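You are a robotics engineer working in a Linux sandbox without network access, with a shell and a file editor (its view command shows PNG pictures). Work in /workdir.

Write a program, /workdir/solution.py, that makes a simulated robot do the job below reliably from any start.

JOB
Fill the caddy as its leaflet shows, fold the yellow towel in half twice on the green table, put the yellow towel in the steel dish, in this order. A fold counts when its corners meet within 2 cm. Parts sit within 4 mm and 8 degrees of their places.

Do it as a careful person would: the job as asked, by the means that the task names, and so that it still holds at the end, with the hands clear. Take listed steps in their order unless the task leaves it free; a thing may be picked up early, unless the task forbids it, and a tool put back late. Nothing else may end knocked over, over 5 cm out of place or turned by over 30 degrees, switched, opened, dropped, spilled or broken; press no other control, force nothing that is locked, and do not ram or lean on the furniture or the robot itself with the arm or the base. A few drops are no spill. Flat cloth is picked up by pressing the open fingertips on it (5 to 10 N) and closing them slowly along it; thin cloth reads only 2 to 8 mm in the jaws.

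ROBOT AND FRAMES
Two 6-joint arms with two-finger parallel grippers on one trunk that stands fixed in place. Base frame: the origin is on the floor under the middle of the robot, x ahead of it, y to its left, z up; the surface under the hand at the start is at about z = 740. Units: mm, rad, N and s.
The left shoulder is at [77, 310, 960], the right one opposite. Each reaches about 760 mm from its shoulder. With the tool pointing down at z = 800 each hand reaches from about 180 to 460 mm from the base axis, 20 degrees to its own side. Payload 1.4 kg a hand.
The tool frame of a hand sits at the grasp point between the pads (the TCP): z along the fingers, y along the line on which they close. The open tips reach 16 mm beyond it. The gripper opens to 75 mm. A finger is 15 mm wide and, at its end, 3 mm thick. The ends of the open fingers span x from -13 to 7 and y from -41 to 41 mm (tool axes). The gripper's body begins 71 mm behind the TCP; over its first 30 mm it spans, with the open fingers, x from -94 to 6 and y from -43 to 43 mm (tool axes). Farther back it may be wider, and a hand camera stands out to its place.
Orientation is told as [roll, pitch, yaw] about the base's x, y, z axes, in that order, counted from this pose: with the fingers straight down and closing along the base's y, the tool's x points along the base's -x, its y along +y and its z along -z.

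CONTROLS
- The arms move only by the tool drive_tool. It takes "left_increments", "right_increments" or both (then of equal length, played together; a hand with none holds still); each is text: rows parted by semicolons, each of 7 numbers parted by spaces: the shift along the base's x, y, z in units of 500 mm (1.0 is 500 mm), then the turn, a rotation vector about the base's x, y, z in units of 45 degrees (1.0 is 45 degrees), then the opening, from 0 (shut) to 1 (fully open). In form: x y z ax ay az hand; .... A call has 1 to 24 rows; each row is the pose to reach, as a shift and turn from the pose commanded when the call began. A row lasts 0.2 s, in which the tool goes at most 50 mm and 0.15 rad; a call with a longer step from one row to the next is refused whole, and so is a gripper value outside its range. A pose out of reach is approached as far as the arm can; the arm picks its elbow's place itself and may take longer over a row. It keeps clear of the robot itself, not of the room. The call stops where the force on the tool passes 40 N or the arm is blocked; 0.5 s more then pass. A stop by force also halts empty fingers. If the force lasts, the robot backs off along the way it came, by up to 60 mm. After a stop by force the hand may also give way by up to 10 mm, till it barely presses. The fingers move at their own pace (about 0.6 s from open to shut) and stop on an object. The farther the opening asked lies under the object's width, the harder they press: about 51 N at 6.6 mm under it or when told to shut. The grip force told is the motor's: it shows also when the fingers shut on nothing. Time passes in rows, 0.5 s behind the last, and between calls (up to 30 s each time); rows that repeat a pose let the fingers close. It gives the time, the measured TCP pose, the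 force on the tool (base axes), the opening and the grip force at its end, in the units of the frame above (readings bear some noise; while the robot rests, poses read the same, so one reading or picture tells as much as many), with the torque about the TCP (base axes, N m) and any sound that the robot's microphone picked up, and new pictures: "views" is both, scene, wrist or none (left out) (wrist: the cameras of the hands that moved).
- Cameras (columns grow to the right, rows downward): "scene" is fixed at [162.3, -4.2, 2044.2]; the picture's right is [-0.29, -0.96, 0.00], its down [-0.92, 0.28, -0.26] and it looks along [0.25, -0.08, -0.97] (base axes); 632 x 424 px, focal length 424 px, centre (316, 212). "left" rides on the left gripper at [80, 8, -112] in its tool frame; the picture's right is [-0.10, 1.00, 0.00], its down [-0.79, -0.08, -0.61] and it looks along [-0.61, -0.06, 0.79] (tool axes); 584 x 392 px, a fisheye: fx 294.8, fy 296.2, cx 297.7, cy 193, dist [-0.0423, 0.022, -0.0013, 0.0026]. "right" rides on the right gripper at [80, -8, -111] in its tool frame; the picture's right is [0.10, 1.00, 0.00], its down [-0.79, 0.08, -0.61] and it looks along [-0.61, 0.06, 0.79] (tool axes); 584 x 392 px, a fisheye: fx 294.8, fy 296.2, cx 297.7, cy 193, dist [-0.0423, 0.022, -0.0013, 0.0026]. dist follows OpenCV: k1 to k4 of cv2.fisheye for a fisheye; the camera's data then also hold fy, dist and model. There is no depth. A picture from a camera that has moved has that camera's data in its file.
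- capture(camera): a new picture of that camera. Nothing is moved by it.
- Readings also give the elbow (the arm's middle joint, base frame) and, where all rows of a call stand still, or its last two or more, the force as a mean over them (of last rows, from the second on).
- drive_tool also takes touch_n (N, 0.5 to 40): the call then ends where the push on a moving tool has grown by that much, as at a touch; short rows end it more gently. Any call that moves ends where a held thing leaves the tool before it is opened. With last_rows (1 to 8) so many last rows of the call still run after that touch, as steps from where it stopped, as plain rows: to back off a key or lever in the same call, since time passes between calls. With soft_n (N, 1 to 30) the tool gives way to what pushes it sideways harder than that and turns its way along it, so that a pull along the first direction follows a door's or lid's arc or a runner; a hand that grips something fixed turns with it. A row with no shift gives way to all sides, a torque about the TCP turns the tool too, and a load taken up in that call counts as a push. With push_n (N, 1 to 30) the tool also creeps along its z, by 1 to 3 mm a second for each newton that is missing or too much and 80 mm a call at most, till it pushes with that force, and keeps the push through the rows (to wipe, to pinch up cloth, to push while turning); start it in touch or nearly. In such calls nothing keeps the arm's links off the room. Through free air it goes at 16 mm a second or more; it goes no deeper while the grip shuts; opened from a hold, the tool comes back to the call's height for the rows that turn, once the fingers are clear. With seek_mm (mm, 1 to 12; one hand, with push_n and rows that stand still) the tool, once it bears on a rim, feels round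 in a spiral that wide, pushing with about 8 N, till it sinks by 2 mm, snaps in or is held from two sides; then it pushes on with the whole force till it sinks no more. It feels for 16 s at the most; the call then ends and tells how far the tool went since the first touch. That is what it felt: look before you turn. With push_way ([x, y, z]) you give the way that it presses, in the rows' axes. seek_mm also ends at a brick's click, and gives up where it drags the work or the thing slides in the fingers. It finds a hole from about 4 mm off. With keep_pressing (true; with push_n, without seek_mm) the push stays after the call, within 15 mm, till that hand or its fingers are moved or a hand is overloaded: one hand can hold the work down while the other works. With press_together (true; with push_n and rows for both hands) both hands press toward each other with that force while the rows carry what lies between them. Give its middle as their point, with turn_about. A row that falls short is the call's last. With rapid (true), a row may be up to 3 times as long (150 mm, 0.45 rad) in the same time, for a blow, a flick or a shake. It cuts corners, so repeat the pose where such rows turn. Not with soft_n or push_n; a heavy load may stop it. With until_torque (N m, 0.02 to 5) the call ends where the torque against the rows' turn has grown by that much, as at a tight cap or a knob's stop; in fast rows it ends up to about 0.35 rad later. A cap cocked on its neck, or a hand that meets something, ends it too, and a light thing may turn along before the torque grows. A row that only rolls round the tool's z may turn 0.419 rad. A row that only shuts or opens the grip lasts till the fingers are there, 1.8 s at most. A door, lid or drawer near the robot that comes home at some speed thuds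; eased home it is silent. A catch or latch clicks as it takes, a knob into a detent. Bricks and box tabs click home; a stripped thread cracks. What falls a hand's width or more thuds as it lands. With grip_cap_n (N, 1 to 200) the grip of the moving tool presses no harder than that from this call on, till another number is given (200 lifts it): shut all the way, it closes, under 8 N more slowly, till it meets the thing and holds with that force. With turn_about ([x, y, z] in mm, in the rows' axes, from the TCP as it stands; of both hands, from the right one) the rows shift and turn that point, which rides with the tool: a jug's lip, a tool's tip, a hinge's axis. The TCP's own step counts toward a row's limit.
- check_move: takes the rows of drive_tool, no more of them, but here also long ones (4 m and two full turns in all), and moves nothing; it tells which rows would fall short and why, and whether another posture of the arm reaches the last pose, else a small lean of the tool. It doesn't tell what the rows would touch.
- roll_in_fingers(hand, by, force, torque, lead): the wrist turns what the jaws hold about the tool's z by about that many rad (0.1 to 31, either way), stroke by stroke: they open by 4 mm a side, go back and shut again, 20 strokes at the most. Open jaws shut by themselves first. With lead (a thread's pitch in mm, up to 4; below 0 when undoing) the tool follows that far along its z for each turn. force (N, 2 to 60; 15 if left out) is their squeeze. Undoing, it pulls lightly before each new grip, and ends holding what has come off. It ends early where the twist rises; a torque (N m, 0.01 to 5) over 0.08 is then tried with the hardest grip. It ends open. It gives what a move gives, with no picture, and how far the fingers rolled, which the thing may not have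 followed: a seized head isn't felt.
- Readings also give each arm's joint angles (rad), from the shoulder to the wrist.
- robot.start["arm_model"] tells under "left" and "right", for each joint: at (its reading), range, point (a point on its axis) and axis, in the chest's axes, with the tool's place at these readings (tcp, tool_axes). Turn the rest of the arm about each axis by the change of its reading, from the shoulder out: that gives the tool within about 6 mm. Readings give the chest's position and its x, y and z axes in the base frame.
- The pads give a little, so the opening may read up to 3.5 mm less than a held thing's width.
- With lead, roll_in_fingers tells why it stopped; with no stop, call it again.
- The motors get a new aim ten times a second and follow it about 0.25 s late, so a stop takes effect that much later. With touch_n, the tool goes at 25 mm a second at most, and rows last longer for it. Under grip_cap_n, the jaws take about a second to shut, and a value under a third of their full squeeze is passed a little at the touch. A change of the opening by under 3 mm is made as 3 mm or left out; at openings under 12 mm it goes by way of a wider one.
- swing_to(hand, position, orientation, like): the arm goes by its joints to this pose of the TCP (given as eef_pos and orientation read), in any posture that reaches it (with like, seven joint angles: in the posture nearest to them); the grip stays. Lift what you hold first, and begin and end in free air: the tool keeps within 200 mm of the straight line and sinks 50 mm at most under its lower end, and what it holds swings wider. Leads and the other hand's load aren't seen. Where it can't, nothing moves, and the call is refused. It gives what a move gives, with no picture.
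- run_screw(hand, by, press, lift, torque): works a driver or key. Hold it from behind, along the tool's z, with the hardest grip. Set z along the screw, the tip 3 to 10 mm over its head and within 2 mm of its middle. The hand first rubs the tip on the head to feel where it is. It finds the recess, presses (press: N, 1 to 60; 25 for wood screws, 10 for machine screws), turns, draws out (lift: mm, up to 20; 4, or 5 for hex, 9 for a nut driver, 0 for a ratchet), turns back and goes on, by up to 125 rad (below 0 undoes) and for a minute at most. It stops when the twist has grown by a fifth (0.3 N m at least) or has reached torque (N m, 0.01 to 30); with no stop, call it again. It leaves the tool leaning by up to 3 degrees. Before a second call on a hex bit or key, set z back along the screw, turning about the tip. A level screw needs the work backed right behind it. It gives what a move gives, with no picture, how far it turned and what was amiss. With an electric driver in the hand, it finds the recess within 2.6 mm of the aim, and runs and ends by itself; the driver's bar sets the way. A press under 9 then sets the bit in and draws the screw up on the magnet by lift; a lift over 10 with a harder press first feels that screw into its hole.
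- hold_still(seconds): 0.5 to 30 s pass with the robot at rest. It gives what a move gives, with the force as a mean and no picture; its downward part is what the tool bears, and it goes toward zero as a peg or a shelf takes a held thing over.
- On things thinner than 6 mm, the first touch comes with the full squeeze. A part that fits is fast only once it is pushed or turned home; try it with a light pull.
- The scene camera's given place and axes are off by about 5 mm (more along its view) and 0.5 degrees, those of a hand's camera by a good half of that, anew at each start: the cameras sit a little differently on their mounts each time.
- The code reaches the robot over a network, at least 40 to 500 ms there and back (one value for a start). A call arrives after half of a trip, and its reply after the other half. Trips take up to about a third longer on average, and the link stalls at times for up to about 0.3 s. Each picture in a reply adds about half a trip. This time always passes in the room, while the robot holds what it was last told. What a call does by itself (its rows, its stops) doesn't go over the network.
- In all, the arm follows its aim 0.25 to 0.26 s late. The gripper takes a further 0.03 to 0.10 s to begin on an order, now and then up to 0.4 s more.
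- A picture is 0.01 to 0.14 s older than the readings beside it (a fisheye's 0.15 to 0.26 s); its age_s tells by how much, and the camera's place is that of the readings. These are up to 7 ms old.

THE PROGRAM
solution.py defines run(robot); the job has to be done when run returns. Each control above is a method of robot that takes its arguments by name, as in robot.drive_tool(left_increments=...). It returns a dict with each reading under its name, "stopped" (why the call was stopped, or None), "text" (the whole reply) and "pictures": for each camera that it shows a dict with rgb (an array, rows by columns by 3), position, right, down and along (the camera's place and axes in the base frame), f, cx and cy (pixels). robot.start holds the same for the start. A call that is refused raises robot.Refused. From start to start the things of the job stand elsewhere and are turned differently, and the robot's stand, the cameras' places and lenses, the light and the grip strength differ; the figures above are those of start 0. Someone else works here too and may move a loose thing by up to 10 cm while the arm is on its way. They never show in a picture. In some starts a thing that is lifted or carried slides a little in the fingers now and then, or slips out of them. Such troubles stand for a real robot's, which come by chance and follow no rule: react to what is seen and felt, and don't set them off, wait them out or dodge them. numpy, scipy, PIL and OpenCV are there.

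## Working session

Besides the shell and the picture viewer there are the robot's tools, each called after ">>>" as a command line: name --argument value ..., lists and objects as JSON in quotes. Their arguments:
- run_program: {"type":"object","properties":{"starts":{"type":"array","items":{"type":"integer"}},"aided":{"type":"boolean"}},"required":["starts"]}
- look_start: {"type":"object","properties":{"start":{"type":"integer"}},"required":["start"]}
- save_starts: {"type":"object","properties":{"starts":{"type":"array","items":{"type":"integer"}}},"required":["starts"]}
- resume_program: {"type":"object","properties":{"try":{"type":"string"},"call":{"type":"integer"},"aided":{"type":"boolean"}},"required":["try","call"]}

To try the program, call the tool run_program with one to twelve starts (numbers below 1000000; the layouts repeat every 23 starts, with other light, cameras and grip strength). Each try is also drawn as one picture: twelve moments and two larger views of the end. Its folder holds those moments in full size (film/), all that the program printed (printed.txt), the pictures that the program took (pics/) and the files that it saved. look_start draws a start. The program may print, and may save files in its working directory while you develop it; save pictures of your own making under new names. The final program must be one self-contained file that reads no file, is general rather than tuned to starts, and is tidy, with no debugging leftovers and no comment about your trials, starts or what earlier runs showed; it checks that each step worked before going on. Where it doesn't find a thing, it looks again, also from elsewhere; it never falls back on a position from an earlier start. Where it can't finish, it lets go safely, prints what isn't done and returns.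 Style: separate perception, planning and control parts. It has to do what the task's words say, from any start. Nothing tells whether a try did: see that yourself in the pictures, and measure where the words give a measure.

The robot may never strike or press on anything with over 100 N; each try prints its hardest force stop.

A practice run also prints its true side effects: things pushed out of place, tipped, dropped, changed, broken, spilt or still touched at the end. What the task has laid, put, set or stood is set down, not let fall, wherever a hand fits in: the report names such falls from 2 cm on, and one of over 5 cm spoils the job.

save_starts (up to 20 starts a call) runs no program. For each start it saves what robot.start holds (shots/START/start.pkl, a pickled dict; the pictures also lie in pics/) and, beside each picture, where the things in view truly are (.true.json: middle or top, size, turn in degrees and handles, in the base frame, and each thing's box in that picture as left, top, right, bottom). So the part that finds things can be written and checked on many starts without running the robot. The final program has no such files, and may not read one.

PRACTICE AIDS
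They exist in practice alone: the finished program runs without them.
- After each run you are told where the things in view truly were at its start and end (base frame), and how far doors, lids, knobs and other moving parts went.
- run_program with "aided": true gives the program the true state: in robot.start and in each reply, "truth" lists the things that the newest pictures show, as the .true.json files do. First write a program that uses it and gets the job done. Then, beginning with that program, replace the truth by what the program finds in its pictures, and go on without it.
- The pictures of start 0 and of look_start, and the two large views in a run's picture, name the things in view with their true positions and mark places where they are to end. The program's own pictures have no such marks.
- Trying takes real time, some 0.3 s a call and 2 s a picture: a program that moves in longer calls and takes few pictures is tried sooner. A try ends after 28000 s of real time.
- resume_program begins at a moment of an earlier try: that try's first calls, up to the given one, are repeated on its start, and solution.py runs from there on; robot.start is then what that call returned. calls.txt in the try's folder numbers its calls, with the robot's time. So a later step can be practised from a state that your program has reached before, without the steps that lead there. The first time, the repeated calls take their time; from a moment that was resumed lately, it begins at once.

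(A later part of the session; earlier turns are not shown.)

```bash
cd /workdir; cat src/e_space.py src/e_cloth.py
```

```text
from d_scene import *  # build: drop

# ======================================================================================
# Planning: free space, routes and viewpoints
# ======================================================================================
FULL_OPENING = 75.0
TIP_REACH = 19.0
ROW_STEP, ROW_TURN = 45.0, 0.13


def other(side):
    return SIDES[1 - SIDES.index(side)]


def straight(start, end, step=ROW_STEP, turn=ROW_TURN):
    """Poses along a straight line, at most `step` mm and `turn` rad apart."""
    twist = start.twist_to(end)
    count = max(1, math.ceil(max(np.linalg.norm(twist[:3]) / step, np.linalg.norm(twist[3:]) / turn) - 1e-6))
    return [start.nudged(twist * (k + 1) / count) for k in range(count)]


@functools.lru_cache(maxsize=None)
def hand_balls(side, opening):
    """The hand as balls (x, y, z, radius) in its tool frame."""
    balls = []
    for sign in (1.0, -1.0):
        for z in (TIP_REACH - 2, 8.0, 0.0, -8.0, -16.0, -24.0, -32.0, -42.0, -54.0):
            thick, far = finger_thickness(z), finger_far_edge(z)
            for share in np.linspace(0.0, 1.0, 2 + int((6.0 - far) / 12)):
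                x = 5.0 + share * (far - 4.0)
                balls.append((x, sign * (opening / 2 + 1.0 + thick * (1.0 - 0.6 * share) - 2.0), z, 2.0))
                balls.append((x, sign * (opening / 2 + 2.0), z, 2.0))
    balls += [(x, y, -72.0, 13.0) for x in np.linspace(-88, -5, 6) for y in np.linspace(-38, 38, 6)]
    balls += [(-44.0, 0.0, z, 33.0) for z in (-105.0, -135.0, -165.0)]
    across = 8.0 if side == "left" else -8.0
    balls += [(x, across, -122.0, 7.0) for x in np.linspace(-5, 65, 6)] + [(88.0, across, -121.0, 22.0)]
    return np.array(balls)


def tip_pose(point, axes):
    """The hand with these axes whose fingertips reach down to `point`."""
    tips = axes @ np.array([0.0, 0.0, TIP_REACH])
    lowest = tips[2] - 6.5 * abs(axes[2, 0])
    return Pose(np.asarray(point, float) - (tips[0], tips[1], lowest), axes)


class Space:
    """What the arms must keep clear of, and ways for them that do."""

    def __init__(self, scene):
        self.scene, self.calibration = scene, scene.calibration
        self.kinematics = {side: errors.kinematics for side, errors in self.calibration.errors.items()}
        post = Shape((0, 0), (68, 0, "black"), (68, 300, "black"), (0, 300, "black"))
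        self.body = [PLATE, Block.box(Pose((-60.0, 0.0, 1300.0), np.eye(3)), (60.0, 60.0, 600.0))]
        self.body += [Solid.standing(post, self.kinematics[side].base) for side in SIDES]
        self.arms = {}

    def reaches(self, side, pose, least=0.04):
        kinematics = self.kinematics[side]
        margin = kinematics.margin(pose)
        if margin < least - 0.1 or margin > least + 0.25:
            return margin > least
        return kinematics.margin(self.calibration.reading_for(side, pose)) > least

    def balls(self, side, pose, opening, load=None):
        """The hand, what it holds (balls in the tool frame), the wrist and the forearm as balls."""
        hand = hand_balls(side, round(opening))
        hand = hand if load is None else np.vstack([hand, load])
        kinematics = self.kinematics[side]
        joints = kinematics.chain(kinematics.inverse(pose)[0])[1]
        links = [joints[3] + share * (joints[2] - joints[3]) for share in np.linspace(0.0, 0.8, 5)]
        links += [joints[4], (joints[3] + joints[4]) / 2]
        return np.vstack([np.column_stack([pose.to_world(hand[:, :3]), hand[:, 3]]),
                          np.column_stack([links, np.full(len(links), 38.0)])])

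    def note_arm(self, side, pose, opening):
        self.arms[side] = self.balls(side, pose, opening)

    @staticmethod
    def gap(first, second):
        """The least distance between two sets of balls."""
        return float(np.min(distance.cdist(first[:, :3], second[:, :3]) - first[:, 3:] - second[:, 3]))

    def clearance(self, side, pose, opening, load=None, ignore=()):
        """The least distance from the arm to the things, the robot's body and (unless ignored) the other arm."""
        balls = self.balls(side, pose, opening, load)
        gaps = [min(thing.gap(balls) for thing in self.body)]
        if gaps[0] < 35.0:
            as_read = self.balls(side, self.calibration.reading_for(side, pose), opening)
            gaps.append(min(thing.gap(as_read) for thing in self.body) - 6.0)
        gaps += [thing.gap(balls) for name, thing in self.scene.things.items() if name not in ignore]
        bulky = balls[balls[:, 3] > 5.0]
        gaps.append(np.min(bulky[:, 2] - bulky[:, 3]) - TABLE_Z)
        if other(side) in self.arms and "arm" not in ignore:
            gaps.append(self.gap(balls, self.arms[other(side)]) - 10.0)
        return float(min(gaps))

    def lifted(self, side, pose, z):
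        """The pose at another height, drawn back toward the shoulder as far as reach demands."""
        back = -heading(self.kinematics[side].azimuth(pose.p))
        for retreat in np.arange(0.0, 200.0, 12.0):
            trial = Pose(at_height(pose.p + retreat * back, z), pose.R)
            if self.reaches(side, trial):
                return trial
        return None

    def sweep(self, side, start, end):
        """Poses on the way that the joints take from one pose to another, with the height kept even."""
        kinematics = self.kinematics[side]
        first, last = kinematics.inverse(start)[0], kinematics.inverse(end)[0]
        count = max(len(straight(start, end)), math.ceil(np.abs(last - first)[0] * 550 / ROW_STEP),
                    math.ceil(np.abs(last - first)[3:].max() / ROW_TURN * 0.8))
        poses = []
        for share in np.arange(1, count) / count:
            pose = kinematics.forward(first + share * (last - first))
            level = Pose(at_height(pose.p, start.p[2] + share * (end.p[2] - start.p[2])), pose.R)
            poses.append(level if kinematics.margin(level) > 0.12 else pose)
        return poses + [end]

    def route(self, side, start, goal, opening, load=None, ignore=(), margin=18.0):
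        """True poses that lead from start to goal, as low as the things between them allow; None if none do."""
        ends = [self.clearance(side, pose, opening, load, ignore) for pose in (start, goal)]
        best = (-np.inf, None)
        low, high = sorted((start.p[2], goal.p[2]))
        for z in [None] + [z for z in np.arange(low + 30.0, max(high, 1000.0) + 31.0, 35.0)]:
            first, last = (pose if z is None or pose.p[2] >= z else self.lifted(side, pose, z)
                           for pose in (start, goal))
            if first is None or last is None:
                continue
            way = (straight(start, first) if first is not start else []) + self.sweep(side, first, last)
            way += straight(last, goal) if last is not goal else []
            slack = np.inf
            for before, after in zip([start] + way, way):
                for pose in (before.toward(after, 0.5), after):
                    need = min(margin, *(end - 1.0 + 0.15 * np.linalg.norm((pose.p - place.p)[:2])
                                         for end, place in zip(ends, (start, goal))))
                    slack = min(slack, self.clearance(side, pose, opening, load, ignore) - need)
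                if slack < best[0]:
                    break
            if slack > best[0] and all(self.reaches(side, pose, 0.0) for pose in way):
                best = (slack, way)
            if best[0] >= 0.0:
                break
        return best[1] if best[0] > -0.5 * margin else None

    def viewpoint(self, side, points, heights, near=None, avoid=(), turns=(0.0, 0.5, -0.5, 1.1, -1.1, 1.6, -1.6)):
        """The hand pose whose camera shows most of the points, seen steeply; None if there is none."""
        mount, kinematics = self.calibration.mounts[side], self.kinematics[side]
        middle = points.mean(axis=0)
        azimuth = kinematics.azimuth(middle)
        trials = []
        for turn, tilt, height, aim in itertools.product(turns, (-0.15, 0.0, 0.2, 0.4, 0.6, 0.8), heights,
                                                         (0.15, 0.3, 0.45)):
            axes = rot_z(azimuth) @ rot((0.0, -tilt, 0.0)) @ rot_z(turn) @ FINGERS_DOWN
            sight = axes @ np.array([-math.sin(aim), 0.0, math.cos(aim)])
            eye = middle + sight * height / sight[2]
            pose = Pose(eye - axes @ mount.p, axes)
            if sight[2] > -0.4 or kinematics.margin(pose) < 0.0:
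                continue
            local = (points - eye) @ axes
            ahead, across = np.arctan2(-local[:, 0], local[:, 2]), np.arctan2(local[:, 1], local[:, 2])
            shown = (ahead > 0.05) & (ahead < 0.52) & (np.abs(across) < 0.8)
            steep = (eye - points)[:, 2] / np.linalg.norm(eye - points, axis=1)
            score = np.mean(shown * steep) - 0.02 * abs(turn) - 0.05 * abs(aim - 0.3)
            score -= 0.0 if near is None else 1e-4 * np.linalg.norm(pose.p - near.p)
            score -= sum(0.5 for seen in avoid if np.linalg.norm(seen - eye) < 70.0)
            trials.append((score, pose))
        for score, pose in sorted(trials, key=lambda trial: -trial[0]):
            if self.reaches(side, pose) and self.clearance(side, pose, FULL_OPENING) > 25.0:
                return pose
        return None
from e_transfer import *  # build: drop

# ======================================================================================
# Planning: pinching, dragging and folding cloth
# ======================================================================================
PINCH_OPENING = 40.0
EDGE_INSET, END_INSET = 16.0, 5.0
SIGHT_HEIGHT = 90.0
OUTWARD = {"left": 1.0, "right": -1.0}
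# Holding a hem, the hands face each other; the right one leans back to make room.
HEM_TILTS = {"left": 0.0, "right": 0.2}


def tilt_of(pose):
    """The angle between the pose's z axis and the vertical."""
    return math.acos(min(1.0, abs(pose.R[2, 2])))


class Pinch:
    """Two fingertips that stand on the cloth at a corner and close across its hem "ahead" or "behind".

    The hand looks along that hem (sense 1) or back (sense -1), with its tips tilted that way by `tilt` at least.
    """

    def __init__(self, side, corner, hem, sense=1.0, tilt=0.0, opening=PINCH_OPENING):
        self.side, self.corner, self.hem, self.sense, self.tilt, self.opening = side, corner, hem, sense, tilt, opening
        along, beside = (corner.ahead, corner.behind) if hem == "ahead" else (corner.behind, corner.ahead)
        self.inward, self.yaw = unit(beside - (beside @ along) * along), bearing(sense * along)
        self.depth = opening + END_INSET
        self.inset = EDGE_INSET + self.depth * np.clip((beside @ along) / max(beside @ self.inward, 0.1), 0.0, 0.5)
        self.point = corner.point + self.inset * along + (self.depth - opening / 2) * self.inward
        self.point[2] = CLOTH_Z - 2.0

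    def anew(self, corner, opening):
        return Pinch(self.side, corner, self.hem, self.sense, self.tilt, opening)


class Drag:
    """A corner's way over the table, as the poses of the hand that has pinched it."""

    def __init__(self, pinch, way, cost):
        self.pinch, self.way, self.cost = pinch, way, cost


class ClothPlanner:
    """Chooses where the towel is folded, and the hands' poses on it."""

    def __init__(self, space):
        self.space, self.scene = space, space.scene

    def site(self):
        """The middle of the folded towel's near side, and the least y of the caddy's middle that leaves room for it."""
        table, dish = self.scene.calibration.table.p, self.scene.things["dish"].pose
        dish_edge = dish.p[1] + np.abs(dish.R[1, :2]) @ DISH_HALF[:2]
        room = TOWEL_WIDTH / 2 + 75.0 + CADDY_HALF[0]
        farthest = table[1] + TABLE_HALF[1] - CADDY_HALF[0] - 30.0
        y = max(min(-70.0, farthest - room), dish_edge + TOWEL_WIDTH / 2 + 35.0)
        return Pose((max(300.0, table[0] - TABLE_HALF[0] + 70.0), y, CLOTH_Z), np.eye(3)), min(y + room, farthest)

    def hand_at(self, side, point, yaw, tilt=0.0, rise=0.0, lean=False, most=0.85):
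        """The hand with its fingertips at the point, tilted as much more as it takes to reach there and `rise` higher.

        Without `lean` it tilts about the line on which the fingers close, so that both tips stay level.
        None if `most` is not enough.
        """
        azimuth = self.space.kinematics[side].azimuth(point)
        for more in np.arange(0.0, most + 0.01, 0.05):
            axes = (rot(-more * heading(azimuth + math.pi / 2)) @ hand_axes(yaw, tilt) if lean
                    else hand_axes(yaw, tilt + more * np.sign(math.cos(yaw - azimuth))))
            pose = tip_pose(point, axes)
            if self.space.reaches(side, pose, 0.1) and self.space.reaches(side, pose.shifted(rise * UP), 0.06):
                return pose
        return None

    def free(self, side, pose, opening=PINCH_OPENING):
        return self.space.clearance(side, pose, opening, ignore=("towel", "arm")) > 6.0

    def pinch_hand(self, pinch):
        """The hand's pose for the pinch, or None."""
        pose = self.hand_at(pinch.side, pinch.point, pinch.yaw, pinch.tilt, 45.0, most=0.65 - pinch.tilt)
        return pose if pose is not None and self.free(pinch.side, pose, pinch.opening) else None

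    def drag(self, side, corner, end, inward, slack=(0.0, 0.3, -0.3, 0.6, -0.6, 0.9, -0.9)):
        """The best drag that leaves the corner at `end` with the cloth about toward `inward`; or None."""
        drags = []
        for hem, sense in itertools.product(("ahead", "behind"), (1.0, -1.0)):
            pinch = Pinch(side, corner, hem, sense)
            first = self.pinch_hand(pinch)
            for turn in slack if first is not None else ():
                whole = wrap(bearing(inward) + turn - bearing(corner.inward))
                shift = end + rot_z(whole) @ (pinch.point + pinch.opening / 2 * pinch.inward - corner.point) - pinch.point
                count = 2 + int(np.linalg.norm(shift) / 70.0)
                way = [self.hand_at(side, at_height(pinch.point + k / count * shift, CLOTH_Z + 18.0 * (k < count)),
                                    pinch.yaw + k / count * whole, rise=45.0, lean=True, most=0.7)
                       for k in range(1, count + 1)]
                if all(pose is not None and self.free(side, pose) for pose in way):
                    cost = abs(turn) + 2.0 * tilt_of(first) + tilt_of(way[-1]) + 3.0 * abs(way[-1].R[2, 1])
                    drags.append(Drag(pinch, way, cost))
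                    break
        return min(drags, key=lambda drag: drag.cost, default=None)

    def room(self, points):
        """The least distance of points on the table from its edges and from the things on it."""
        gaps = [thing.distance(points + 5.0 * UP) for name, thing in self.scene.things.items() if name != "towel"]
        return float(np.min([*gaps, self.scene.calibration.inside_table(points)]))

    def stretch(self, corner):
        """The best drag that draws the corner out of the heap, so that the hem behind it straightens; or None."""
        anchor = corner.point + 165.0 * corner.behind
        choices = []
        for turn, length in itertools.product(np.arange(-0.9, 1.21, 0.15), (130.0, 160.0, 190.0, 220.0)):
            end = corner.point - length * (rot_z(turn) @ corner.behind)
            span, back = np.linalg.norm(end - anchor), unit(anchor - end)
            room = self.room(np.linspace(end, end + min(span, TOWEL_WIDTH) * back, 12))
            reach = min(np.linalg.norm((end - kinematics.base)[:2]) for kinematics in self.space.kinematics.values())
            merit = min(span, 350.0) + 1.5 * min(room, 45.0) - 25.0 * abs(turn - 0.3) - 0.5 * max(reach - 580.0, 0.0)
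            if room > 5.0 and reach < 660.0:
                choices.append((merit, end, rot_z(-math.pi / 4) @ back))
        for side in SIDES[::-1]:
            for merit, end, inward in sorted(choices, key=lambda choice: -choice[0])[:12]:
                drag = self.drag(side, corner, end, inward)
                if drag is not None:
                    return drag
        return None

    def align(self, hem, site):
        """The drag that should bring the hem nearest to where both hands can take it; or None."""
        places = {"left": site.to_world((50.0, 120.0, 0.0)), "right": site.to_world((50.0, -165.0, 0.0))}
        choices = []
        for end, (beyond, handicap) in itertools.product(SIDES, ((0.0, 0.0), (110.0, 100.0))):
            corner, goal = getattr(hem, end), places[end] + (beyond, 0.0, 0.0)
            trailing = getattr(hem, other(end)).point - goal
            trailing = goal + unit(trailing) * min(np.linalg.norm(trailing), TOWEL_WIDTH)
            miss = np.linalg.norm(trailing - places[other(end)]) + handicap + 100.0 * (end == "right")
            if np.linalg.norm(goal - corner.point) > 60.0:
                choices.append((miss, corner, goal, heading(-0.6 * OUTWARD[end])))
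        drags = (self.drag(side, *choice[1:]) for choice in sorted(choices, key=lambda choice: choice[0])
                 for side in SIDES[::-1])
        return next(filter(None, drags), None)

    def hem_pinches(self, hem):
        """The pinches with which both hands take the hem, and the left hand's step that straightens it; or None."""
        pinches = [Pinch("left", hem.left, "ahead", tilt=HEM_TILTS["left"]),
                   Pinch("right", hem.right, "behind", tilt=HEM_TILTS["right"])]
        left, right = map(self.pinch_hand, pinches)
        if hem.along[1] > -0.64 or left is None or right is None:
            return None
        step = -max(TOWEL_WIDTH - hem.span, 0.0) * hem.along
        left = left.shifted(step + 15.0 * UP)
        gap = self.space.gap(self.space.balls("left", left, 0.0), self.space.balls("right", right, PINCH_OPENING))
        return (*pinches, step) if gap > 20.0 and self.free("left", left) and self.space.reaches("left", left) else None

    def hem_hands(self, line, insets, ahead, height, lean=True):
        """The hands that hold the hem stretched, `ahead` of this line on the table and `height` above it; or None."""
        hands = {}
        for side in SIDES:
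            point = line.to_world((ahead, OUTWARD[side] * (TOWEL_WIDTH / 2 - insets[side] - 1.5), height))
            yaw = bearing(-OUTWARD[side] * line.R[:, 1])
            hands[side] = self.hand_at(side, point, yaw, HEM_TILTS[side], 0.0 if lean else 45.0, lean, 1.1)
        return None if None in hands.values() else hands
```

```bash
cd /workdir; cat src/f_rig.py src/g_moves.py src/i_towel.py
```

```text
from e_cloth import *  # build: drop

# ======================================================================================
# Control: the arms, moved in true poses
# ======================================================================================
MOST_ROWS = 24
JOINT_STIFFNESS = 1000.0 * np.array([80.0, 80.0, 80.0, 10.0, 10.0, 10.0])


class Arm:
    """One arm's latest readings and the pose that it was last told to take."""

    def __init__(self, side, start):
        self.side = side
        self.kinematics = Kinematics(start["arm_model"][side], np.array(start["chest position"], float))
        self.take(start)
        self.aim, self.opening = self.read, FULL_OPENING
        self.aim_is_exact = True
        self.nominal_mount = self.read.inverse() @ Camera(start["pictures"][side]).pose

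    def take(self, reply):
        def reading(name):
            return np.array(reply[f"{self.side}_{name}"], float)

        turn = Rotation.from_euler("xyz", reading("orientation")).as_matrix()
        self.read = Pose(reading("eef_pos"), turn @ FINGERS_DOWN)
        self.q = reading("joint angles")[list(Kinematics.MOVING)]
        self.force = reading("mean force" if f"{self.side}_mean force" in reply else "wrist_force")
        self.width = float(reading("grip_width"))

    def give(self, pose, force, point):
        """How far the command must lie beyond `pose` for the hand to exert `force` at `point`."""
        q = self.kinematics.inverse(pose)[0]
        tool, points, axes = self.kinematics.chain(q)
        torques = np.cross(axes, point - points) @ force
        return tool.twist_to(self.kinematics.forward(q + torques / JOINT_STIFFNESS))


class Rig:
    """Drives the robot: turns true poses into rows, follows the commands and takes pictures."""

    def __init__(self, robot):
        self.robot = robot
        self.arms = {side: Arm(side, robot.start) for side in SIDES}
        self.kinematics = {side: arm.kinematics for side, arm in self.arms.items()}
        self.calibration = Calibration(self.kinematics)
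        self.reply = robot.start
        for side, arm in self.arms.items():
            view = View(side, robot.start["pictures"][side], arm.read, arm.q, arm.width)
            self.calibration.mounts[side] = measure_mount([view], arm.nominal_mount)

    def hand(self, side):
        """Where the hand truly is."""
        return self.calibration.true_tool(side, self.arms[side].read, self.arms[side].q)

    def drive(self, paths, openings=None, **options):
        """Play commanded poses (and openings in mm) row by row; tells whether all rows ran."""
        openings = openings or {}
        count = max(len(rows) for rows in (*paths.values(), *openings.values()))
        for first in range(0, count, MOST_ROWS):
            arguments = {}
            for side in {*paths, *openings}:
                arm = self.arms[side]
                path, widths = paths.get(side, [arm.aim]), openings.get(side, [arm.opening])
                rows = []
                for k in range(first, min(count, first + MOST_ROWS)):
                    pose, width = path[min(k, len(path) - 1)], widths[min(k, len(widths) - 1)]
                    twist = arm.aim.twist_to(pose)
                    numbers = [*twist[:3] / 500, *twist[3:] / (math.pi / 4), np.clip(width / FULL_OPENING, 0, 1)]
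                    rows.append(" ".join(f"{number:.5f}" for number in numbers))
                arguments[f"{side}_increments"] = "; ".join(rows)
                arm.aim, arm.opening = pose, width
            self.take(self.robot.drive_tool(views="none", **arguments, **options))
            if self.reply["stopped"] is not None or "out of reach" in self.reply["text"]:
                for side in {*paths, *openings}:
                    self.arms[side].aim, self.arms[side].aim_is_exact = self.arms[side].read, False
                return False
        return True

    def renew_aim(self, side):
        """In free air, give the arm its aim anew if a call that ended early has left that in doubt."""
        arm = self.arms[side]
        if arm.aim_is_exact:
            return
        angles = Rotation.from_matrix(arm.aim.R @ FINGERS_DOWN.T).as_euler("xyz")
        note('renew', side, arm.aim.twist_to(arm.read) * [1, 1, 1, 57, 57, 57])
        try:
            self.take(self.robot.swing_to(hand=side, position=arm.aim.p.tolist(), orientation=angles.tolist(),
                                          like=[float(angle) for angle in self.reply[f"{side}_joint angles"]]))
        except self.robot.Refused as refusal:
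            note('refused', refusal)
            return
        note('renewed', side, arm.aim.twist_to(arm.read) * [1, 1, 1, 57, 57, 57], self.reply['stopped'])
        arm.aim_is_exact = self.reply["stopped"] is None

    def take(self, reply):
        self.reply = reply
        for arm in self.arms.values():
            arm.take(reply)

    def follow(self, ways, step=45.0, turn=0.13, rest=1, openings=None, **options):
        """Move the hands through true poses on straight lines; all hands pass their n-th pose together."""
        paths = {side: [] for side in ways}
        for k in range(max(len(way) for way in ways.values())):
            legs = {}
            for side, way in ways.items():
                start = paths[side][-1] if paths[side] else self.arms[side].aim
                legs[side] = (start, self.calibration.reading_for(side, way[min(k, len(way) - 1)]))
            count = max(len(straight(start, end, step, turn)) for start, end in legs.values())
            for side, (start, end) in legs.items():
                paths[side] += [start.toward(end, (n + 1) / count) for n in range(count)]
        return self.drive({side: path + path[-1:] * rest for side, path in paths.items()}, openings, **options)

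    def move(self, side, *way, opening=None, **options):
        return self.follow({side: way}, openings=None if opening is None else {side: [opening]}, **options)

    def play(self, side, poses, openings=None):
        """Move the hand through true poses, one a row."""
        path = [self.calibration.reading_for(side, pose) for pose in poses]
        return self.drive({side: straight(self.arms[side].aim, path[0]) + path[1:]}, openings and {side: openings})

    def nudge(self, twists, step=20.0, rest=1, **options):
        """Shift the commands by these twists, whatever they were."""
        paths = {side: straight(self.arms[side].aim, self.arms[side].aim.nudged(twist), step, 0.1)
                 for side, twist in twists.items()}
        return self.drive({side: path + path[-1:] * rest for side, path in paths.items()}, **options)

    def settle(self, goals, tolerance=0.6, rounds=3):
        """Correct the commands until the hands rest at these true poses."""
        for _ in range(rounds):
            misses = {side: self.hand(side).twist_to(goal) for side, goal in goals.items()}
            misses = {side: miss for side, miss in misses.items()
                      if max(np.linalg.norm(miss[:3]), 60 * np.linalg.norm(miss[3:])) > tolerance}
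            if not misses or not self.nudge(misses):
                break

    def grip(self, openings, rows=4, **options):
        """Bring the fingers to these openings (mm) evenly over so many rows."""
        ramps = {side: list(np.linspace(self.arms[side].opening, width, rows + 1)[1:])
                 for side, width in openings.items()}
        return self.drive({}, ramps, **options)

    def picture(self, side):
        """A new view from the resting hand, placed by the arm's model."""
        arm = self.arms[side]
        picture = self.robot.capture(camera=side)["pictures"][side]
        read = Camera(picture).pose @ arm.nominal_mount.inverse()
        view = View(side, picture, read, arm.kinematics.inverse(read)[0], arm.width)
        view.mask_hand(self.calibration.mounts[side])
        self.calibration.place(view)
        return view
from f_rig import *  # build: drop

# Hand poses (x, y, z, yaw, tilt) from which the cameras together see all of the table that the arms reach.
STATIONS = {"left": [(280, 230, 960, -0.15, -0.05), (400, 130, 1000, -0.35, 0.15), (450, 170, 1010, -0.15, 0.45),
                     (460, 400, 1010, 0.1, 0.35), (330, 450, 970, 0.3, 0.05)],
            "right": [(280, -570, 970, -0.6, 0.05), (400, -520, 1010, -0.3, 0.3), (460, -300, 1010, 0.0, 0.45),
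                      (410, -130, 1000, 0.2, 0.2), (260, -110, 960, 0.6, 0.0)]}
STATION_SHIFTS = ((0.0, 0.0, 0.0), (-25.0, 45.0, 25.0), (-10.0, -45.0, -15.0))


class Trouble(Exception):
    """A step did not go as planned; whoever asked for it may look again and retry."""


class Load:
    """A part in a hand, at `grip` in the tool frame."""

    def __init__(self, name, grip):
        self.name, self.shape, self.grip = name, SHAPES[name], grip

    def balls(self):
        balls = self.shape.balls()
        return np.column_stack([self.grip.to_world(balls[:, :3]), balls[:, 3]])

    def solid(self, hand):
        return Solid(self.shape, hand @ self.grip)


class Operator:
    """Planned moves and looks, shared by the steps of the job."""

    def __init__(self, robot):
        self.rig = Rig(robot)
        self.calibration = self.rig.calibration
        self.scene = Scene(self.calibration)
        self.space = Space(self.scene)
        self.loads = {side: None for side in SIDES}
        self.surveys = 0

    def note_arms(self):
        for side in SIDES:
            self.space.note_arm(side, self.rig.hand(side), self.rig.arms[side].opening)

    def go(self, side, goal, opening=None, ignore=(), lift=0.0):
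        """Take the hand to a true pose through free air, after lifting it straight up by `lift`."""
        self.note_arms()
        width, load = max(self.rig.arms[side].width, opening or 0.0), self.loads[side]
        start = self.rig.hand(side).shifted(lift * UP)
        way = self.space.route(side, start, goal, width, load and load.balls(), ignore)
        if way is None:
            raise Trouble(f"the {side} hand has no free way")
        first = straight(self.rig.hand(side), start, 20.0) + [start] if lift else []
        if not self.rig.move(side, *first, *way, opening=opening, step=49.5, turn=0.148):
            raise Trouble(f"the {side} hand was stopped on its way")
        if goal.p[2] > TABLE_Z + 150.0:
            self.rig.renew_aim(side)
        self.rig.settle({side: goal}, 9.0, 1)
        if np.linalg.norm(self.rig.hand(side).p - goal.p) > 15.0:
            raise Trouble(f"the {side} hand has not arrived")

    def rise(self, side, height):
        """Lift the hand by up to this much, as straight as its reach allows."""
        hand = self.rig.hand(side)
        for rise in np.arange(height, 0.0, -10.0):
            goal = self.space.lifted(side, hand, hand.p[2] + rise)
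            if goal is not None and np.linalg.norm((goal.p - hand.p)[:2]) < 0.4 * rise:
                self.rig.move(side, goal, step=20.0)
                return

    def rest_pose(self, side):
        sign = 1.0 if side == "left" else -1.0
        return Pose((260.0, sign * 520.0, 960.0), hand_axes(sign * 0.8, 0.1))

    def park(self, side):
        if np.linalg.norm(self.rig.hand(side).p - self.rest_pose(side).p) > 30.0:
            self.go(side, self.rest_pose(side))

    def look(self, side, expect_caddy=False):
        """A view from the hand, placed exactly; the scene learns from it."""
        view = self.rig.picture(side)
        held = [load.solid(self.rig.hand(hand)) for hand, load in self.loads.items() if load]
        view.shows_caddy = self.scene.align(view, held)
        if view.shows_caddy is False and expect_caddy:
            view.shows_caddy = self.scene.find_caddy([view], held)
        self.scene.check_parts(view, held)
        return view

    def view(self, side, points, heights, avoid=(), expect_caddy=False):
        """Move the open hand to where its camera shows the points, and look."""
        self.note_arms()
        pose = self.space.viewpoint(side, np.atleast_2d(points), heights, self.rig.hand(side), avoid)
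        if pose is None:
            raise Trouble(f"the {side} hand has no place to look from")
        self.go(side, pose, None if self.loads[side] else FULL_OPENING)
        return self.look(side, expect_caddy)

    def survey(self):
        """Look over the whole table with both hands, from other places each time, and find everything anew."""
        views, shift = [], STATION_SHIFTS[self.surveys % len(STATION_SHIFTS)]
        self.surveys += 1
        for side in SIDES if self.scene.things else ():
            self.park(side)
        for stations in zip(*STATIONS.values()):
            goals = {side: Pose(np.add(station[:3], shift), hand_axes(*station[3:]))
                     for side, station in zip(STATIONS, stations)}
            ways = {side: self.space.sweep(side, self.rig.hand(side), goal) for side, goal in goals.items()}
            self.rig.follow(ways, 49.5, 0.148, rest=2, openings={side: [FULL_OPENING] for side in SIDES})
            views += [self.rig.picture(side) for side in SIDES]
        self.scene.take_in(views, [load.name for load in self.loads.values() if load])
from h_caddy import *  # build: drop

# ======================================================================================
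# Control: spreading and folding the towel
# ======================================================================================


class Hold:
    """Cloth in a hand: the opening that gathered it, and toward which finger (1 or -1 along y) its edge lies."""

    def __init__(self, opening, edge, pinch=None):
        self.opening, self.edge, self.pinch = opening, edge, pinch


class ClothHands:
    """The ways in which the hands take cloth and leave it."""

    def __init__(self, operator):
        self.operator, self.rig, self.scene, self.space = operator, operator.rig, operator.scene, operator.space
        self.planner = ClothPlanner(self.space)
        self.holds = {}

    def map_towel(self, middle, size=150.0, side="right", cell=2.0):
        """Look at the towel from above till all of its outline is well seen."""
        self.operator.park(other(side))
        towel = TowelMap(middle, 225.0 * cell, cell)
        points = Grid(np.subtract(middle[:2], size), np.add(middle[:2], size), size).points(CLOTH_Z).reshape(-1, 3)
        for _ in range(4):
            towel.add(self.operator.view(side, points, (300.0, 360.0, 420.0), towel.eyes), self.scene.hidden("towel"))
            if not towel.area:
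                raise Trouble("the towel is not where it was")
            points = towel.doubtful(0.12)[::3]
            if len(points) < 2:
                break
            points = points + 25.0 * line_of_sight(towel.middle, points)[0]
        self.scene.things["towel"] = Heap(towel)
        return towel

    def sight(self, side, point, reach=30.0):
        """The corner near the point as the hand's own camera shows it now, in the arm's terms; or None."""
        view = self.operator.look(side)
        patch = TowelMap(point, 130.0, 1.0)
        patch.add(view, self.scene.hidden("towel"))
        seen = patch.corner_near(point, reach)
        return seen and seen.placed(view.slack)

    def press(self, poses, force):
        """Bring the fingertips down to these poses from just above, and press them on the cloth."""
        rig = self.rig
        above = {side: pose.shifted(8.0 * UP) for side, pose in poses.items()}
        rig.follow({side: [pose] for side, pose in above.items()}, step=25.0)
        rig.settle(above, 1.0, 2)
        rig.nudge({side: rig.arms[side].give(pose, -force * UP, pose.to_world(FINGER_TIP * UP)) - 8.0 * np.eye(6)[2]
                   for side, pose in poses.items()}, step=10.0, rest=2)

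    def wipe(self, openings, still):
        """Bring the pressed fingers to these openings slowly; one (1 or -1 along y; 0 for neither) stays where it is."""
        arms = self.rig.arms
        changes = {side: opening - arms[side].width for side, opening in openings.items()}
        shares = np.linspace(0.0, 1.0, 2 + round(max(map(abs, changes.values())) / 7.0))[1:]
        shifts = {side: -still[side] * changes[side] / 2 * unit(at_height(self.rig.hand(side).R[:, 1], 0.0)) for side in openings}
        done = self.rig.drive({side: [arms[side].aim.shifted(share * shifts[side]) for share in shares] for side in openings},
                              {side: list(arms[side].width + shares * changes[side]) for side in openings})
        if not done:
            self.rig.grip(openings, 2)
        return shifts

    def gather(self, side, pose, opening, force=6.0, still=0.0, lift=15.0):
        """Gather the cloth under the open fingertips and lift it a little; gives the thickness that they hold."""
        self.press({side: pose}, force)
        shift = self.wipe({side: 0.0}, {side: still})[side]
        self.rig.move(side, pose.shifted(shift + lift * UP), step=12.0)
        note('pinch', side, opening, force, 'tilt', tilt_of(pose) * 57, 'width', self.rig.arms[side].width)
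        return self.rig.arms[side].width

    def take_corner(self, pinch):
        """Pinch the corner, with a wider opening each time that the fingers miss."""
        side = pinch.side
        for opening in (PINCH_OPENING, PINCH_OPENING + 10.0, PINCH_OPENING + 20.0):
            pose = self.planner.pinch_hand(pinch.anew(pinch.corner, opening))
            if pose is None:
                raise Trouble(f"the {side} hand cannot reach the towel's corner")
            self.operator.go(side, self.space.lifted(side, pose, pose.p[2] + SIGHT_HEIGHT), opening, ignore=("towel",))
            seen = self.sight(side, pinch.corner.point, 40.0)
            note('sight', side, seen and (seen.point - pinch.corner.point, seen.flaw))
            pinch = pinch.anew(seen or pinch.corner, opening)
            pose = self.planner.pinch_hand(pinch)
            if pose is None:
                raise Trouble(f"the {side} hand cannot reach the towel's corner")
            if self.gather(side, pose, opening) > 1.0:
                self.holds[side] = Hold(opening, -np.sign(pose.R[:, 1] @ pinch.inward), pinch)
                return
            self.rig.grip({side: opening}, 2)
            self.operator.rise(side, 40.0)
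        raise Trouble(f"the {side} hand does not get hold of the towel")

    def check_holds(self):
        if any(self.rig.arms[side].width < 1.0 for side in self.holds):
            raise Trouble("the towel has slipped out of the fingers")

    def leave(self, poses, force=2.5):
        """Set the held cloth down, and wipe what the fingers have gathered flat again toward its edge."""
        self.press(poses, force)
        holds = {side: self.holds.pop(side) for side in poses}
        shifts = self.wipe({side: min(hold.opening + 12.0, FULL_OPENING) for side, hold in holds.items()},
                           {side: -hold.edge for side, hold in holds.items()})
        self.rig.follow({side: [pose.shifted(shifts[side] + rise * UP) for rise in (10.0, 45.0)]
                         for side, pose in poses.items()}, step=15.0)

    def drag(self, drag):
        side = drag.pinch.side
        self.operator.park(other(side))
        self.take_corner(drag.pinch)
        self.rig.move(side, *drag.way[:-1], drag.way[-1].shifted(12.0 * UP), step=28.0)
        self.check_holds()
        self.leave({side: drag.way[-1]}, 1.0)


class TowelWork(ClothHands):
    """Spreads the towel, folds it twice and lays it in the dish."""

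    def free_hem(self, site):
        """Draw corners out of the heap till a short hem lies free where both hands reach it; gives their pinches."""
        for _ in range(12):
            towel = self.map_towel(self.scene.things["towel"].middle)
            hems = sorted(towel.hems(), key=lambda hem: hem.flaw + 2.0 * hem.along[1])
            self.log_map(towel, 'hems', [(hem.left.point[:2], hem.right.point[:2], round(hem.flaw, 1)) for hem in hems])
            pinches = next(filter(None, map(self.planner.hem_pinches, hems)), None)
            if pinches is not None:
                return pinches
            drags = itertools.chain((self.planner.align(hem, site) for hem in hems),
                                    map(self.planner.stretch, towel.corners()[:4]))
            drag = next(filter(None, drags), None)
            if drag is None:
                raise Trouble("no corner of the towel can be taken")
            note('drag', drag.pinch.side, drag.pinch.corner.point, drag.pinch.corner.flaw, drag.way[-1].p)
            self.drag(drag)
        raise Trouble("no hem of the towel comes free")

    def hem_hands(self, line, ahead, height, lean=True):
        hands = self.planner.hem_hands(line, {side: self.holds[side].pinch.inset for side in SIDES}, ahead, height, lean)
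        if hands is None:
            raise Trouble("the hands cannot carry the hem there")
        return hands

    def carry_hem(self, line, way, step=28.0, rest=1):
        """Carry the held hem through these places (ahead, height), counted from a line on the table."""
        stops = [self.hem_hands(line, *stop) for stop in way]
        if not self.rig.follow({side: [stop[side] for stop in stops] for side in SIDES}, step=step, rest=rest):
            note(self.rig.reply['text'][:300])
            raise Trouble("the hands were stopped with the towel")
        self.check_holds()

    def lower_corners(self, line, reach):
        """The square corners near this line's ends, each as its own hand sees it."""
        found = {}
        for side in SIDES:
            seen = self.sight(side, line.to_world((0.0, OUTWARD[side] * TOWEL_WIDTH / 2, 0.0)), reach)
            note('lower', side, seen and (seen.point, seen.flaw, seen.inward * 10))
            if seen is not None and seen.flaw < 3.0 and seen.inward @ heading(-OUTWARD[side] * math.pi / 4) > 0.85:
                found[side] = seen.point
        return found

    def shake(self):
        beats = [(30.0, 0.0, 20.0), (-30.0, 0.0, -45.0)] * 4 + [(0.0, 0.0, 0.0)] * 6
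        self.rig.drive({side: [self.rig.arms[side].aim.shifted(beat) for beat in beats] for side in SIDES}, rapid=True)

    def drape(self, site, drop):
        """Lay the hanging towel's lower half on the table and bring the held hem back; gives the lower corners."""
        self.carry_hem(site, [(-5.0, drop + 5.0), (45.0, drop - 25.0), (110.0, drop - 85.0), (235.0, drop - 215.0)], 25.0)
        self.log('apex')
        self.carry_hem(site, [(170.0, 120.0), (110.0, 95.0)], 22.0, 0)
        corners = {}
        for shift in (0.0, -40.0):
            self.carry_hem(site, [(75.0 + shift, 55.0)], 22.0)
            corners.update(self.lower_corners(site.shifted((shift + 10.0, 0.0, 0.0)), 65.0))
            if len(corners) == 2:
                break
        self.log('near', False)
        if len(corners) == 2 and abs(np.linalg.norm(corners["left"] - corners["right"]) - TOWEL_WIDTH) < 10.0:
            return corners
        return None

    def first_fold(self, site, left, right, step):
        """Hang the towel by a hem, lay its lower half on the table and bring the hem back over the lower corners."""
        self.operator.park("right")
        self.take_corner(left)
        self.rig.move("left", self.rig.hand("left").shifted(step), step=15.0)
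        self.take_corner(right)
        self.check_holds()
        depth = np.mean([self.holds[side].pinch.depth for side in SIDES])
        drop = TOWEL_LENGTH - depth
        self.carry_hem(site, [(50.0, 110.0)], rest=0)
        for attempt in range(3):
            self.carry_hem(site, [(20.0, 250.0), (-10.0, drop + 25.0)], 35.0, 3)
            if attempt:
                self.shake()
            self.log('hang')
            corners = self.drape(site, drop)
            if corners is not None:
                break
        else:
            self.carry_hem(site, [(120.0, 250.0), (230.0, drop + 20.0), (230.0, 250.0), (60.0, 30.0)])
            self.leave(self.hem_hands(site, 45.0, 0.0, False), 1.0)
            return False
        self.carry_hem(line_between(corners), [(depth + 12.0, 35.0)], 15.0)
        corners.update(self.lower_corners(line_between(corners), 15.0))
        self.leave(self.hem_hands(line_between(corners), depth - 3.0, 2.0, False))
        self.log('left')
        return True


def line_between(corners):
    """The frame between the "left" and the "right" corner whose y axis runs from right to left."""
    return Pose((corners["left"] + corners["right"]) / 2, rot_z(bearing(corners["left"] - corners["right"]) - math.pi / 2))
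```

```bash
cd /workdir; cat src/dev.py src/x1.py src/x2.py solution.py; ls w; ls runs/019_start44 | head -50
```

```text
"""Development-only helpers (recording)."""
import pickle, cv2, numpy as np, time
class Recorder:
    def __init__(self, robot):
        self._r = robot; self.Refused = robot.Refused; self.start = robot.start; self.n = 0
        self.f = open('log.pkl', 'wb'); self._save('start', {}, robot.start); self.last = robot.start; self.truth = {}
        self._truth(robot.start); REC[0] = self
    def _truth(self, r):
        t = r.get('truth')
        if t:
            for th in (t['things'] if isinstance(t, dict) else t):
                self.truth[th['name']] = dict(th, call=self.n)
    def _save(self, name, kw, r):
        r = dict(r); r['pictures'] = {c: dict(p, rgb=cv2.imencode('.png', p['rgb'])[1]) for c, p in r.get('pictures', {}).items()}
        pickle.dump((self.n, name, kw, r), self.f); self.f.flush()
    def __getattr__(self, name):
        fn = getattr(self._r, name)
        def call(**kw):
            self.n += 1
            r = fn(**kw); self._save(name, kw, r); self._truth(r); self.last = r
            return r
        return call
def load(path, decode=True):
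    out = []
    with open(path, 'rb') as f:
        while True:
            try: n, name, kw, r = pickle.load(f)
            except (EOFError, pickle.UnpicklingError): break
            if decode:
                for p in r['pictures'].values(): p['rgb'] = cv2.imdecode(p['rgb'], 1)
            out.append((n, name, kw, r))
    return out
REC=[None]
def note(*a):
    np.set_printoptions(precision=1,suppress=True,linewidth=170)
    with open('dbg.txt','a') as f: print(REC[0].n if REC[0] else '',*[round(float(x),2) if isinstance(x,(float,np.floating)) else x for x in a],file=f)
"""dev-only: aided experiment helpers (2)"""
from h_caddy import *
import dev, pickle, time, os, types
np.set_printoptions(precision=1,suppress=True,linewidth=170)
def ticket(path='/workdir/w/ticket'):
    k=0
    while True:
        try: os.close(os.open(f'{path}_{k}',os.O_CREAT|os.O_EXCL)); return k
        except FileExistsError: k+=1
def fresh(robot,run,call):
    """an Operator for a resumed try without a pickled state"""
    L=dev.load(f'/workdir/runs/{run}/log.pkl'); robot=dev.Recorder(robot); robot.n=call
    op=Operator(types.SimpleNamespace(start=L[0][3])); rig=op.rig; rig.robot=robot
    for n,name,kw,r in L[1:call+1]:
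        if name!='drive_tool': continue
        rig.take(r)
        for s in SIDES:
            if f'{s}_increments' in kw:
                row=np.array(kw[f'{s}_increments'].split(';')[-1].split(),float); a=rig.arms[s]
                a.aim=a.read if (r['stopped'] or 'out of reach' in r['text']) else a.aim.nudged(np.r_[row[:3]*500,row[3:6]*math.pi/4]); a.opening=row[6]*75
    for l in L[:call+1]:
        for t in l[3].get('truth',[]) or []: robot.truth[t['name']]=dict(t,call=l[0])
    return op
def save(op,tag,*more):
    r=op.rig.robot; op.rig.robot=None; pickle.dump((op,r.n,r.truth,*more),open(f'state_{tag}.pkl','wb')); op.rig.robot=r; note('saved',tag)
def resume(robot,path):
    op,n,truth,*more=pickle.load(open(path,'rb')); r=op.rig.robot=dev.Recorder(robot); r.truth.update({**truth,**r.truth}); r.n=n; return (op,*more)
def tow(op,tag=''):
    r=op.rig.robot; t=r.truth['yellow towel']; c=np.array(t['own_corners'])
    note(tag,'corners',c.astype(int).tolist(),'open',t['lies_open'],'top',t['top_z'],'' if t['call']==r.n else 'OLD',{k:v for k,v in t.items() if k not in('name','centre','corners','top_z','own_corners','lies_open','box','call')} or ''); return c
def reach(op,side,p,yaw=None,tilt=0.0,rise=0,lean=False):
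    az=op.space.kinematics[side].azimuth(p); yaw=az if yaw is None else yaw
    for t in np.arange(tilt,1.3,0.05):
        R=rot(-t*heading(az+math.pi/2))@hand_axes(yaw) if lean else hand_axes(yaw,t*np.sign(math.cos(yaw-az)))
        P=tip_pose(p,R)
        if op.space.reaches(side,P) and op.space.reaches(side,P.shifted((0,0,rise))): return P
def pinch(op,poses,opening=40,force=6,rows=6,lift=25,shot=()):
    rig=op.rig
    for k,P in poses.items(): op.go(k,P.shifted((0,0,45)),opening,ignore=('towel',))
    rig.follow({k:[P.shifted((0,0,8))] for k,P in poses.items()},step=25); rig.settle({k:P.shifted((0,0,8)) for k,P in poses.items()},1.0,2)
    up={k:rig.arms[k].aim for k in poses}; f0={k:rig.arms[k].force for k in poses}
    rig.nudge({k:np.array([0,0,-8,0,0,0])+rig.arms[k].give(P,-force*UP,P.to_world((0,0,16))) for k,P in poses.items()},step=10,rest=2)
    for k,P in poses.items(): note(k,'press dev',P.twist_to(rig.hand(k))[:3],'f',rig.arms[k].force-f0[k],'tilt',round(math.degrees(math.acos(min(1,-P.R[2,2])))))
    for k in shot: rig.picture(k)
    if not rig.grip({k:0 for k in poses},rows): note('cut',rig.reply['stopped'][:70]); rig.grip({k:0 for k in poses},2)
    rig.drive({k:straight(rig.arms[k].aim,up[k].shifted((0,0,lift-8)),12,.1)+[up[k].shifted((0,0,lift-8))] for k in poses})
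    for k in poses: note(k,'width',rig.arms[k].width)
    for k in shot: rig.picture(k)
    return {k:rig.arms[k].width>1.0 for k in poses}
def release(op,sides,opening=40,lift=60):
    op.rig.grip({k:opening for k in sides},3); op.rig.follow({k:[op.space.lifted(k,op.rig.hand(k),op.rig.hand(k).p[2]+lift)] for k in sides},step=25)
"""dev-only: towel experiments"""
from i_towel import *
from x1 import ticket,save,resume,tow
import dev,pickle,os
def top(op,M,tag):
    c=np.array(op.rig.robot.truth['yellow towel']['own_corners']); n=op.rig.robot.n
    im=np.nan_to_num(M.rgb).clip(0,255).astype(np.uint8)[::-1,::-1,::-1].copy(); px=lambda q:(int(M.grid.shape[1]-1-M.grid.cells(q)[1]),int(M.grid.shape[0]-1-M.grid.cells(q)[0]))
    for i,q in enumerate(c): cv2.circle(im,px(q),1,(0,0,255),-1); cv2.putText(im,str(i),(px(q)[0]+(-12,4,4,-12)[i],px(q)[1]+(12,-3,12,-3)[i]),0,.35,(0,0,255),1)
    for q in M.corners()[:5]: cv2.putText(im,'%.1f'%q.flaw,(px(q.point-30*q.inward)[0]-10,px(q.point-30*q.inward)[1]+4),0,.4,(255,255,255),1)
    o=px(M.middle); o=np.clip(o,150,M.grid.shape[0]-150); cv2.imwrite(f'top_{n:03d}_{tag}.png',im[o[1]-150:o[1]+150,o[0]-150:o[0]+150]); pickle.dump((M.grid,M.rgb,M.quality,M.bare,c),open(f'map_{n:03d}.pkl','wb'))
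class Dev(TowelWork):
    def log(s,tag,shoot=True):
        if shoot:
            for k in SIDES: s.rig.picture(k)
        c=tow(s.operator,tag); note('   hands',*[s.rig.hand(k).to_world(19*UP) for k in SIDES],'e10',c[1]-c[0],'e23',c[2]-c[3]); return c
    def log_map(s,M,tag,*more):
        c=tow(s.operator,tag); top(s.operator,M,tag); note('  ',*more,'maxgap',distance.pdist(c[:,:2]).max().round(),'e10',c[1]-c[0],'e23',c[2]-c[3],'e03',c[0]-c[3])
        if tag!='hems': print(tag,*more[1:],'e10',(c[1]-c[0]).round(),'e23',(c[2]-c[3]).round(),'max',distance.pdist(c[:,:2]).max().round(),'call',s.rig.robot.n)
    def rect(s,tag,size=110):
        s.operator.park('left'); mid=at_height(s.rig.robot.truth['yellow towel']['centre'],743); M=s.map_towel(mid,size,cell=1.5)
        (cx,cy),(a,b),ang=cv2.minAreaRect(M.outline[:,:2].astype(np.float32)); ang=math.radians(ang)
        while ang>math.pi/4: ang-=math.pi/2; a,b=b,a
        while ang<-math.pi/4: ang+=math.pi/2; a,b=b,a
        F=Pose((cx,cy,CLOTH_Z),rot_z(ang)); s.log_map(M,tag,F.p,round(a),round(b),round(ang*57)); return F,a,b
    def grab(s,p,yaw,opening,force,still=0,tilt=0):
        P=s.planner.hand_at('right',p,yaw,tilt,45.); s.operator.go('right',P.shifted(70*UP),opening,ignore=('towel',)); v=s.operator.look('right'); P=v.slack@P
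        w=s.gather('right',P,opening,force,still); s.holds['right']=Hold(opening,-still); return P,w,v.slack
    def watch(s,p):
        P=s.planner.hand_at('left',at_height(p,880),-math.pi/2+.3,lean=True)
        if P is None: return
        try: s.operator.go('left',Pose(P.p,hand_axes(-math.pi/2+.3,.75)),75.)
        except Trouble as e: note('nowatch',e)
    def shot(s,tag): s.rig.picture('left'); s.rig.picture('right'); c=tow(s.operator,tag); note('   tips',s.rig.hand('right').to_world(19*UP),s.rig.arms['right'].width)
    def slip_off(s,lower,opening):
        """open with the lower finger still"""
        a=s.rig.arms['right']; y=s.rig.hand('right').R[:,1]; sh=np.linspace(0,1,6)[1:]; d=opening-a.width
        s.rig.drive({'right':[a.aim.shifted(-lower*k*d/2*y) for k in sh]},{'right':list(a.width+sh*d)})
    def fold2(s,V,F,a,b):
        rig=s.rig; yaw=bearing(F.R[:,0]); m=-a/2+(85 if V!=4 else 95); s.watch(F.to_world((0,b/2+200,0)))
        W=lambda y,h:F.to_world((m,y,h)); H=lambda y,h,lean=0,tilt=0:tip_pose(W(y,h),hand_axes(yaw,tilt,lean))
        def R(y,h): return s.planner.hand_at('right',W(y,h),yaw,lean=True)
        if V==1:
            op=52; dep=op+6; y0=b/2-dep; P,w,sl=s.grab(W(y0+op/2,2),yaw,op,11,-1); F=sl@F; y1=-b/2+dep; t=tilt_of(P)
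            rig.move('right',H(y0-10,35,.1,t),H(y0-45,70,.3,t),H(-15,80,.55,t),step=18); s.shot('mid')
            rig.move('right',H(y1+25,55,.8,t),H(y1,22,.85,t),step=15); s.shot('low'); s.slip_off(-1,70); s.shot('open')
            h=rig.hand('right'); rig.move('right',h.shifted(-45*F.R[:,1]+3*UP),h.shifted(-80*F.R[:,1]+20*UP),h.shifted(-85*F.R[:,1]+70*UP),step=12)
        if V==3:
            op=56; dep=op+6; y0=-b/2+dep; P,w,sl=s.grab(W(y0-op/2,2),yaw,op,11,1); F=sl@F; drop=278-dep
            rig.move('right',R(y0+30,100),R(y0+10,200),R(-b/2-10,drop+35),step=25,rest=3); s.shot('hang'); y=-b/2
            rig.move('right',R(y-5,drop+5),R(y+35,drop-20),R(y+90,drop-65),R(y+175,drop-135),step=18); s.shot('apex')
            rig.move('right',R(y+120,75),R(y+dep+15,45),step=15); s.shot('low'); c=np.array(rig.robot.truth['yellow towel']['own_corners']); e=min(F.to_local(c),key=lambda q:q[2]); note('lower',e,m)
            m=e[0]+85; s.leave({'right':s.planner.hand_at('right',W(e[1]+dep-4,10),yaw,0,45.)},6)
        if V==4:
            op=60; P,w,sl=s.grab(W(0,2),yaw,op,12); F=sl@F; t=tilt_of(P)
            rig.move('right',H(0,80,0,t),H(0,135,0,t),step=15,rest=3); s.shot('hang')
            rig.move('right',H(10,130,.45,t),H(-15,95,.7,t),H(-60,55,.85,t),H(-105,24,.85,t),step=14); s.shot('low'); s.slip_off(-1,45); s.shot('open')
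            h=rig.hand('right'); rig.move('right',h.shifted(-45*F.R[:,1]+3*UP),h.shifted(-60*F.R[:,1]+60*UP),step=12)
        s.holds={}; s.shot('done')
    def carry(s,force,F,a,b):
        rig=s.rig; yaw=bearing(F.R[:,0]); s.watch(F.to_world((0,b/2+230,0)))
        P,w,sl=s.grab(F.to_world((-10,0,10)),yaw,75,force); rig.move('right',s.planner.hand_at('right',F.to_world((-10,0,130)),yaw,lean=True),step=15,rest=3); s.shot('lift')
        d=s.scene.things['dish'].pose.p-(10,0,0); rig.move('right',s.planner.hand_at('right',at_height(d,873),0,lean=True),step=25,rest=2)
        rig.move('right',s.planner.hand_at('right',at_height(d,790),0,0,45.),step=15); s.leave({'right':s.planner.hand_at('right',at_height(d,758),0,0,45.)},8); s.rect('dish',80)
def main(robot,V,force):
    robot=dev.Recorder(robot); op=Operator(robot); op.survey(); work=CaddyWork(op); note('lost',op.scene.lost,'V',V,force)
    ok=work.fill(); print('filled',ok,robot.n,'V',V,force)
    if not ok: return
    T=Dev(op); site,y=T.planner.site(); home=op.calibration.caddy.p[1]
    if y>home: print('slid',work.slide_to(y))
    save(op,'caddy')
    try:
        for k in range(2):
            if T.first_fold(site,*T.free_hem(site)): break
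        else: return print('no fold')
        F=T.rect('f1'); save(op,'f1',F); T.fold2(V,*F); F=T.rect('f2',80); save(op,'f2',F); T.carry(force,*F)
    except Trouble as e: print('TROUBLE',e,robot.n); note('TROUBLE',e)
import sys; sys.path.insert(0,'/workdir/src')
from x2 import *
def run(robot):
    k=ticket(); main(robot,(1,3,4)[k%3],(15,22,28,22)[k//3%4])
a.png
a1.png
aim.py
b.png
b1.py
b2.py
b3.py
body.pkl
c.png
d.png
e_cloth_old.py
ev.py
f1.py
fitlib.py
h1.py
h2.py
i_towel_old.py
kin0.py
lay.py
lay2.py
mont.py
o0.txt
o1.txt
off.py
off2.py
p1.py
p10.py
p2.py
p3.py
p4.py
p5.py
p6.py
p7.py
p8.py
p9.py
p9_0.txt
p9_1.txt
pics.py
s1.py
s2.py
s3.py
s_012_start0.pkl
s_012_start1.pkl
s_012_start12.pkl
s_012_start13.pkl
s_012_start14.pkl
s_012_start17.pkl
s_012_start19.pkl
s_012_start2.pkl
s_012_start20.pkl
s_012_start3.pkl
s_012_start5.pkl
s_012_start8.pkl
s_013_start0.pkl
s_013_start20.pkl
s_013_start3.pkl
s_013_start5.pkl
slips.py
sol_caddy.py
stops.py
t1.py
t10.py
t11.py
t2.py
t3.py
t4.py
t5.py
t6.py
t7.py
t8.py
t9.py
ticket_0
ticket_1
ticket_10
ticket_11
ticket_2
ticket_3
ticket_4
ticket_5
ticket_6
ticket_7
ticket_8
ticket_9
tops.py
true_cams.pkl
truth.py
v006.pkl
v_012_start0.pkl
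v_012_start1.pkl
v_012_start12.pkl
v_012_start13.pkl
v_012_start14.pkl
v_012_start17.pkl
v_012_start19.pkl
v_012_start2.pkl
v_012_start20.pkl
v_012_start3.pkl
v_012_start5.pkl
v_012_start8.pkl
calls.txt
dbg.txt
film
film.png
log.pkl
map_129.pkl
map_150.pkl
map_170.pkl
map_217.pkl
map_247.pkl
pics
printed.txt
solution.py
state_caddy.pkl
state_f1.pkl
state_f2.pkl
top_129_hems.png
top_150_hems.png
top_170_hems.png
top_217_f1.png
top_247_f2.png
```

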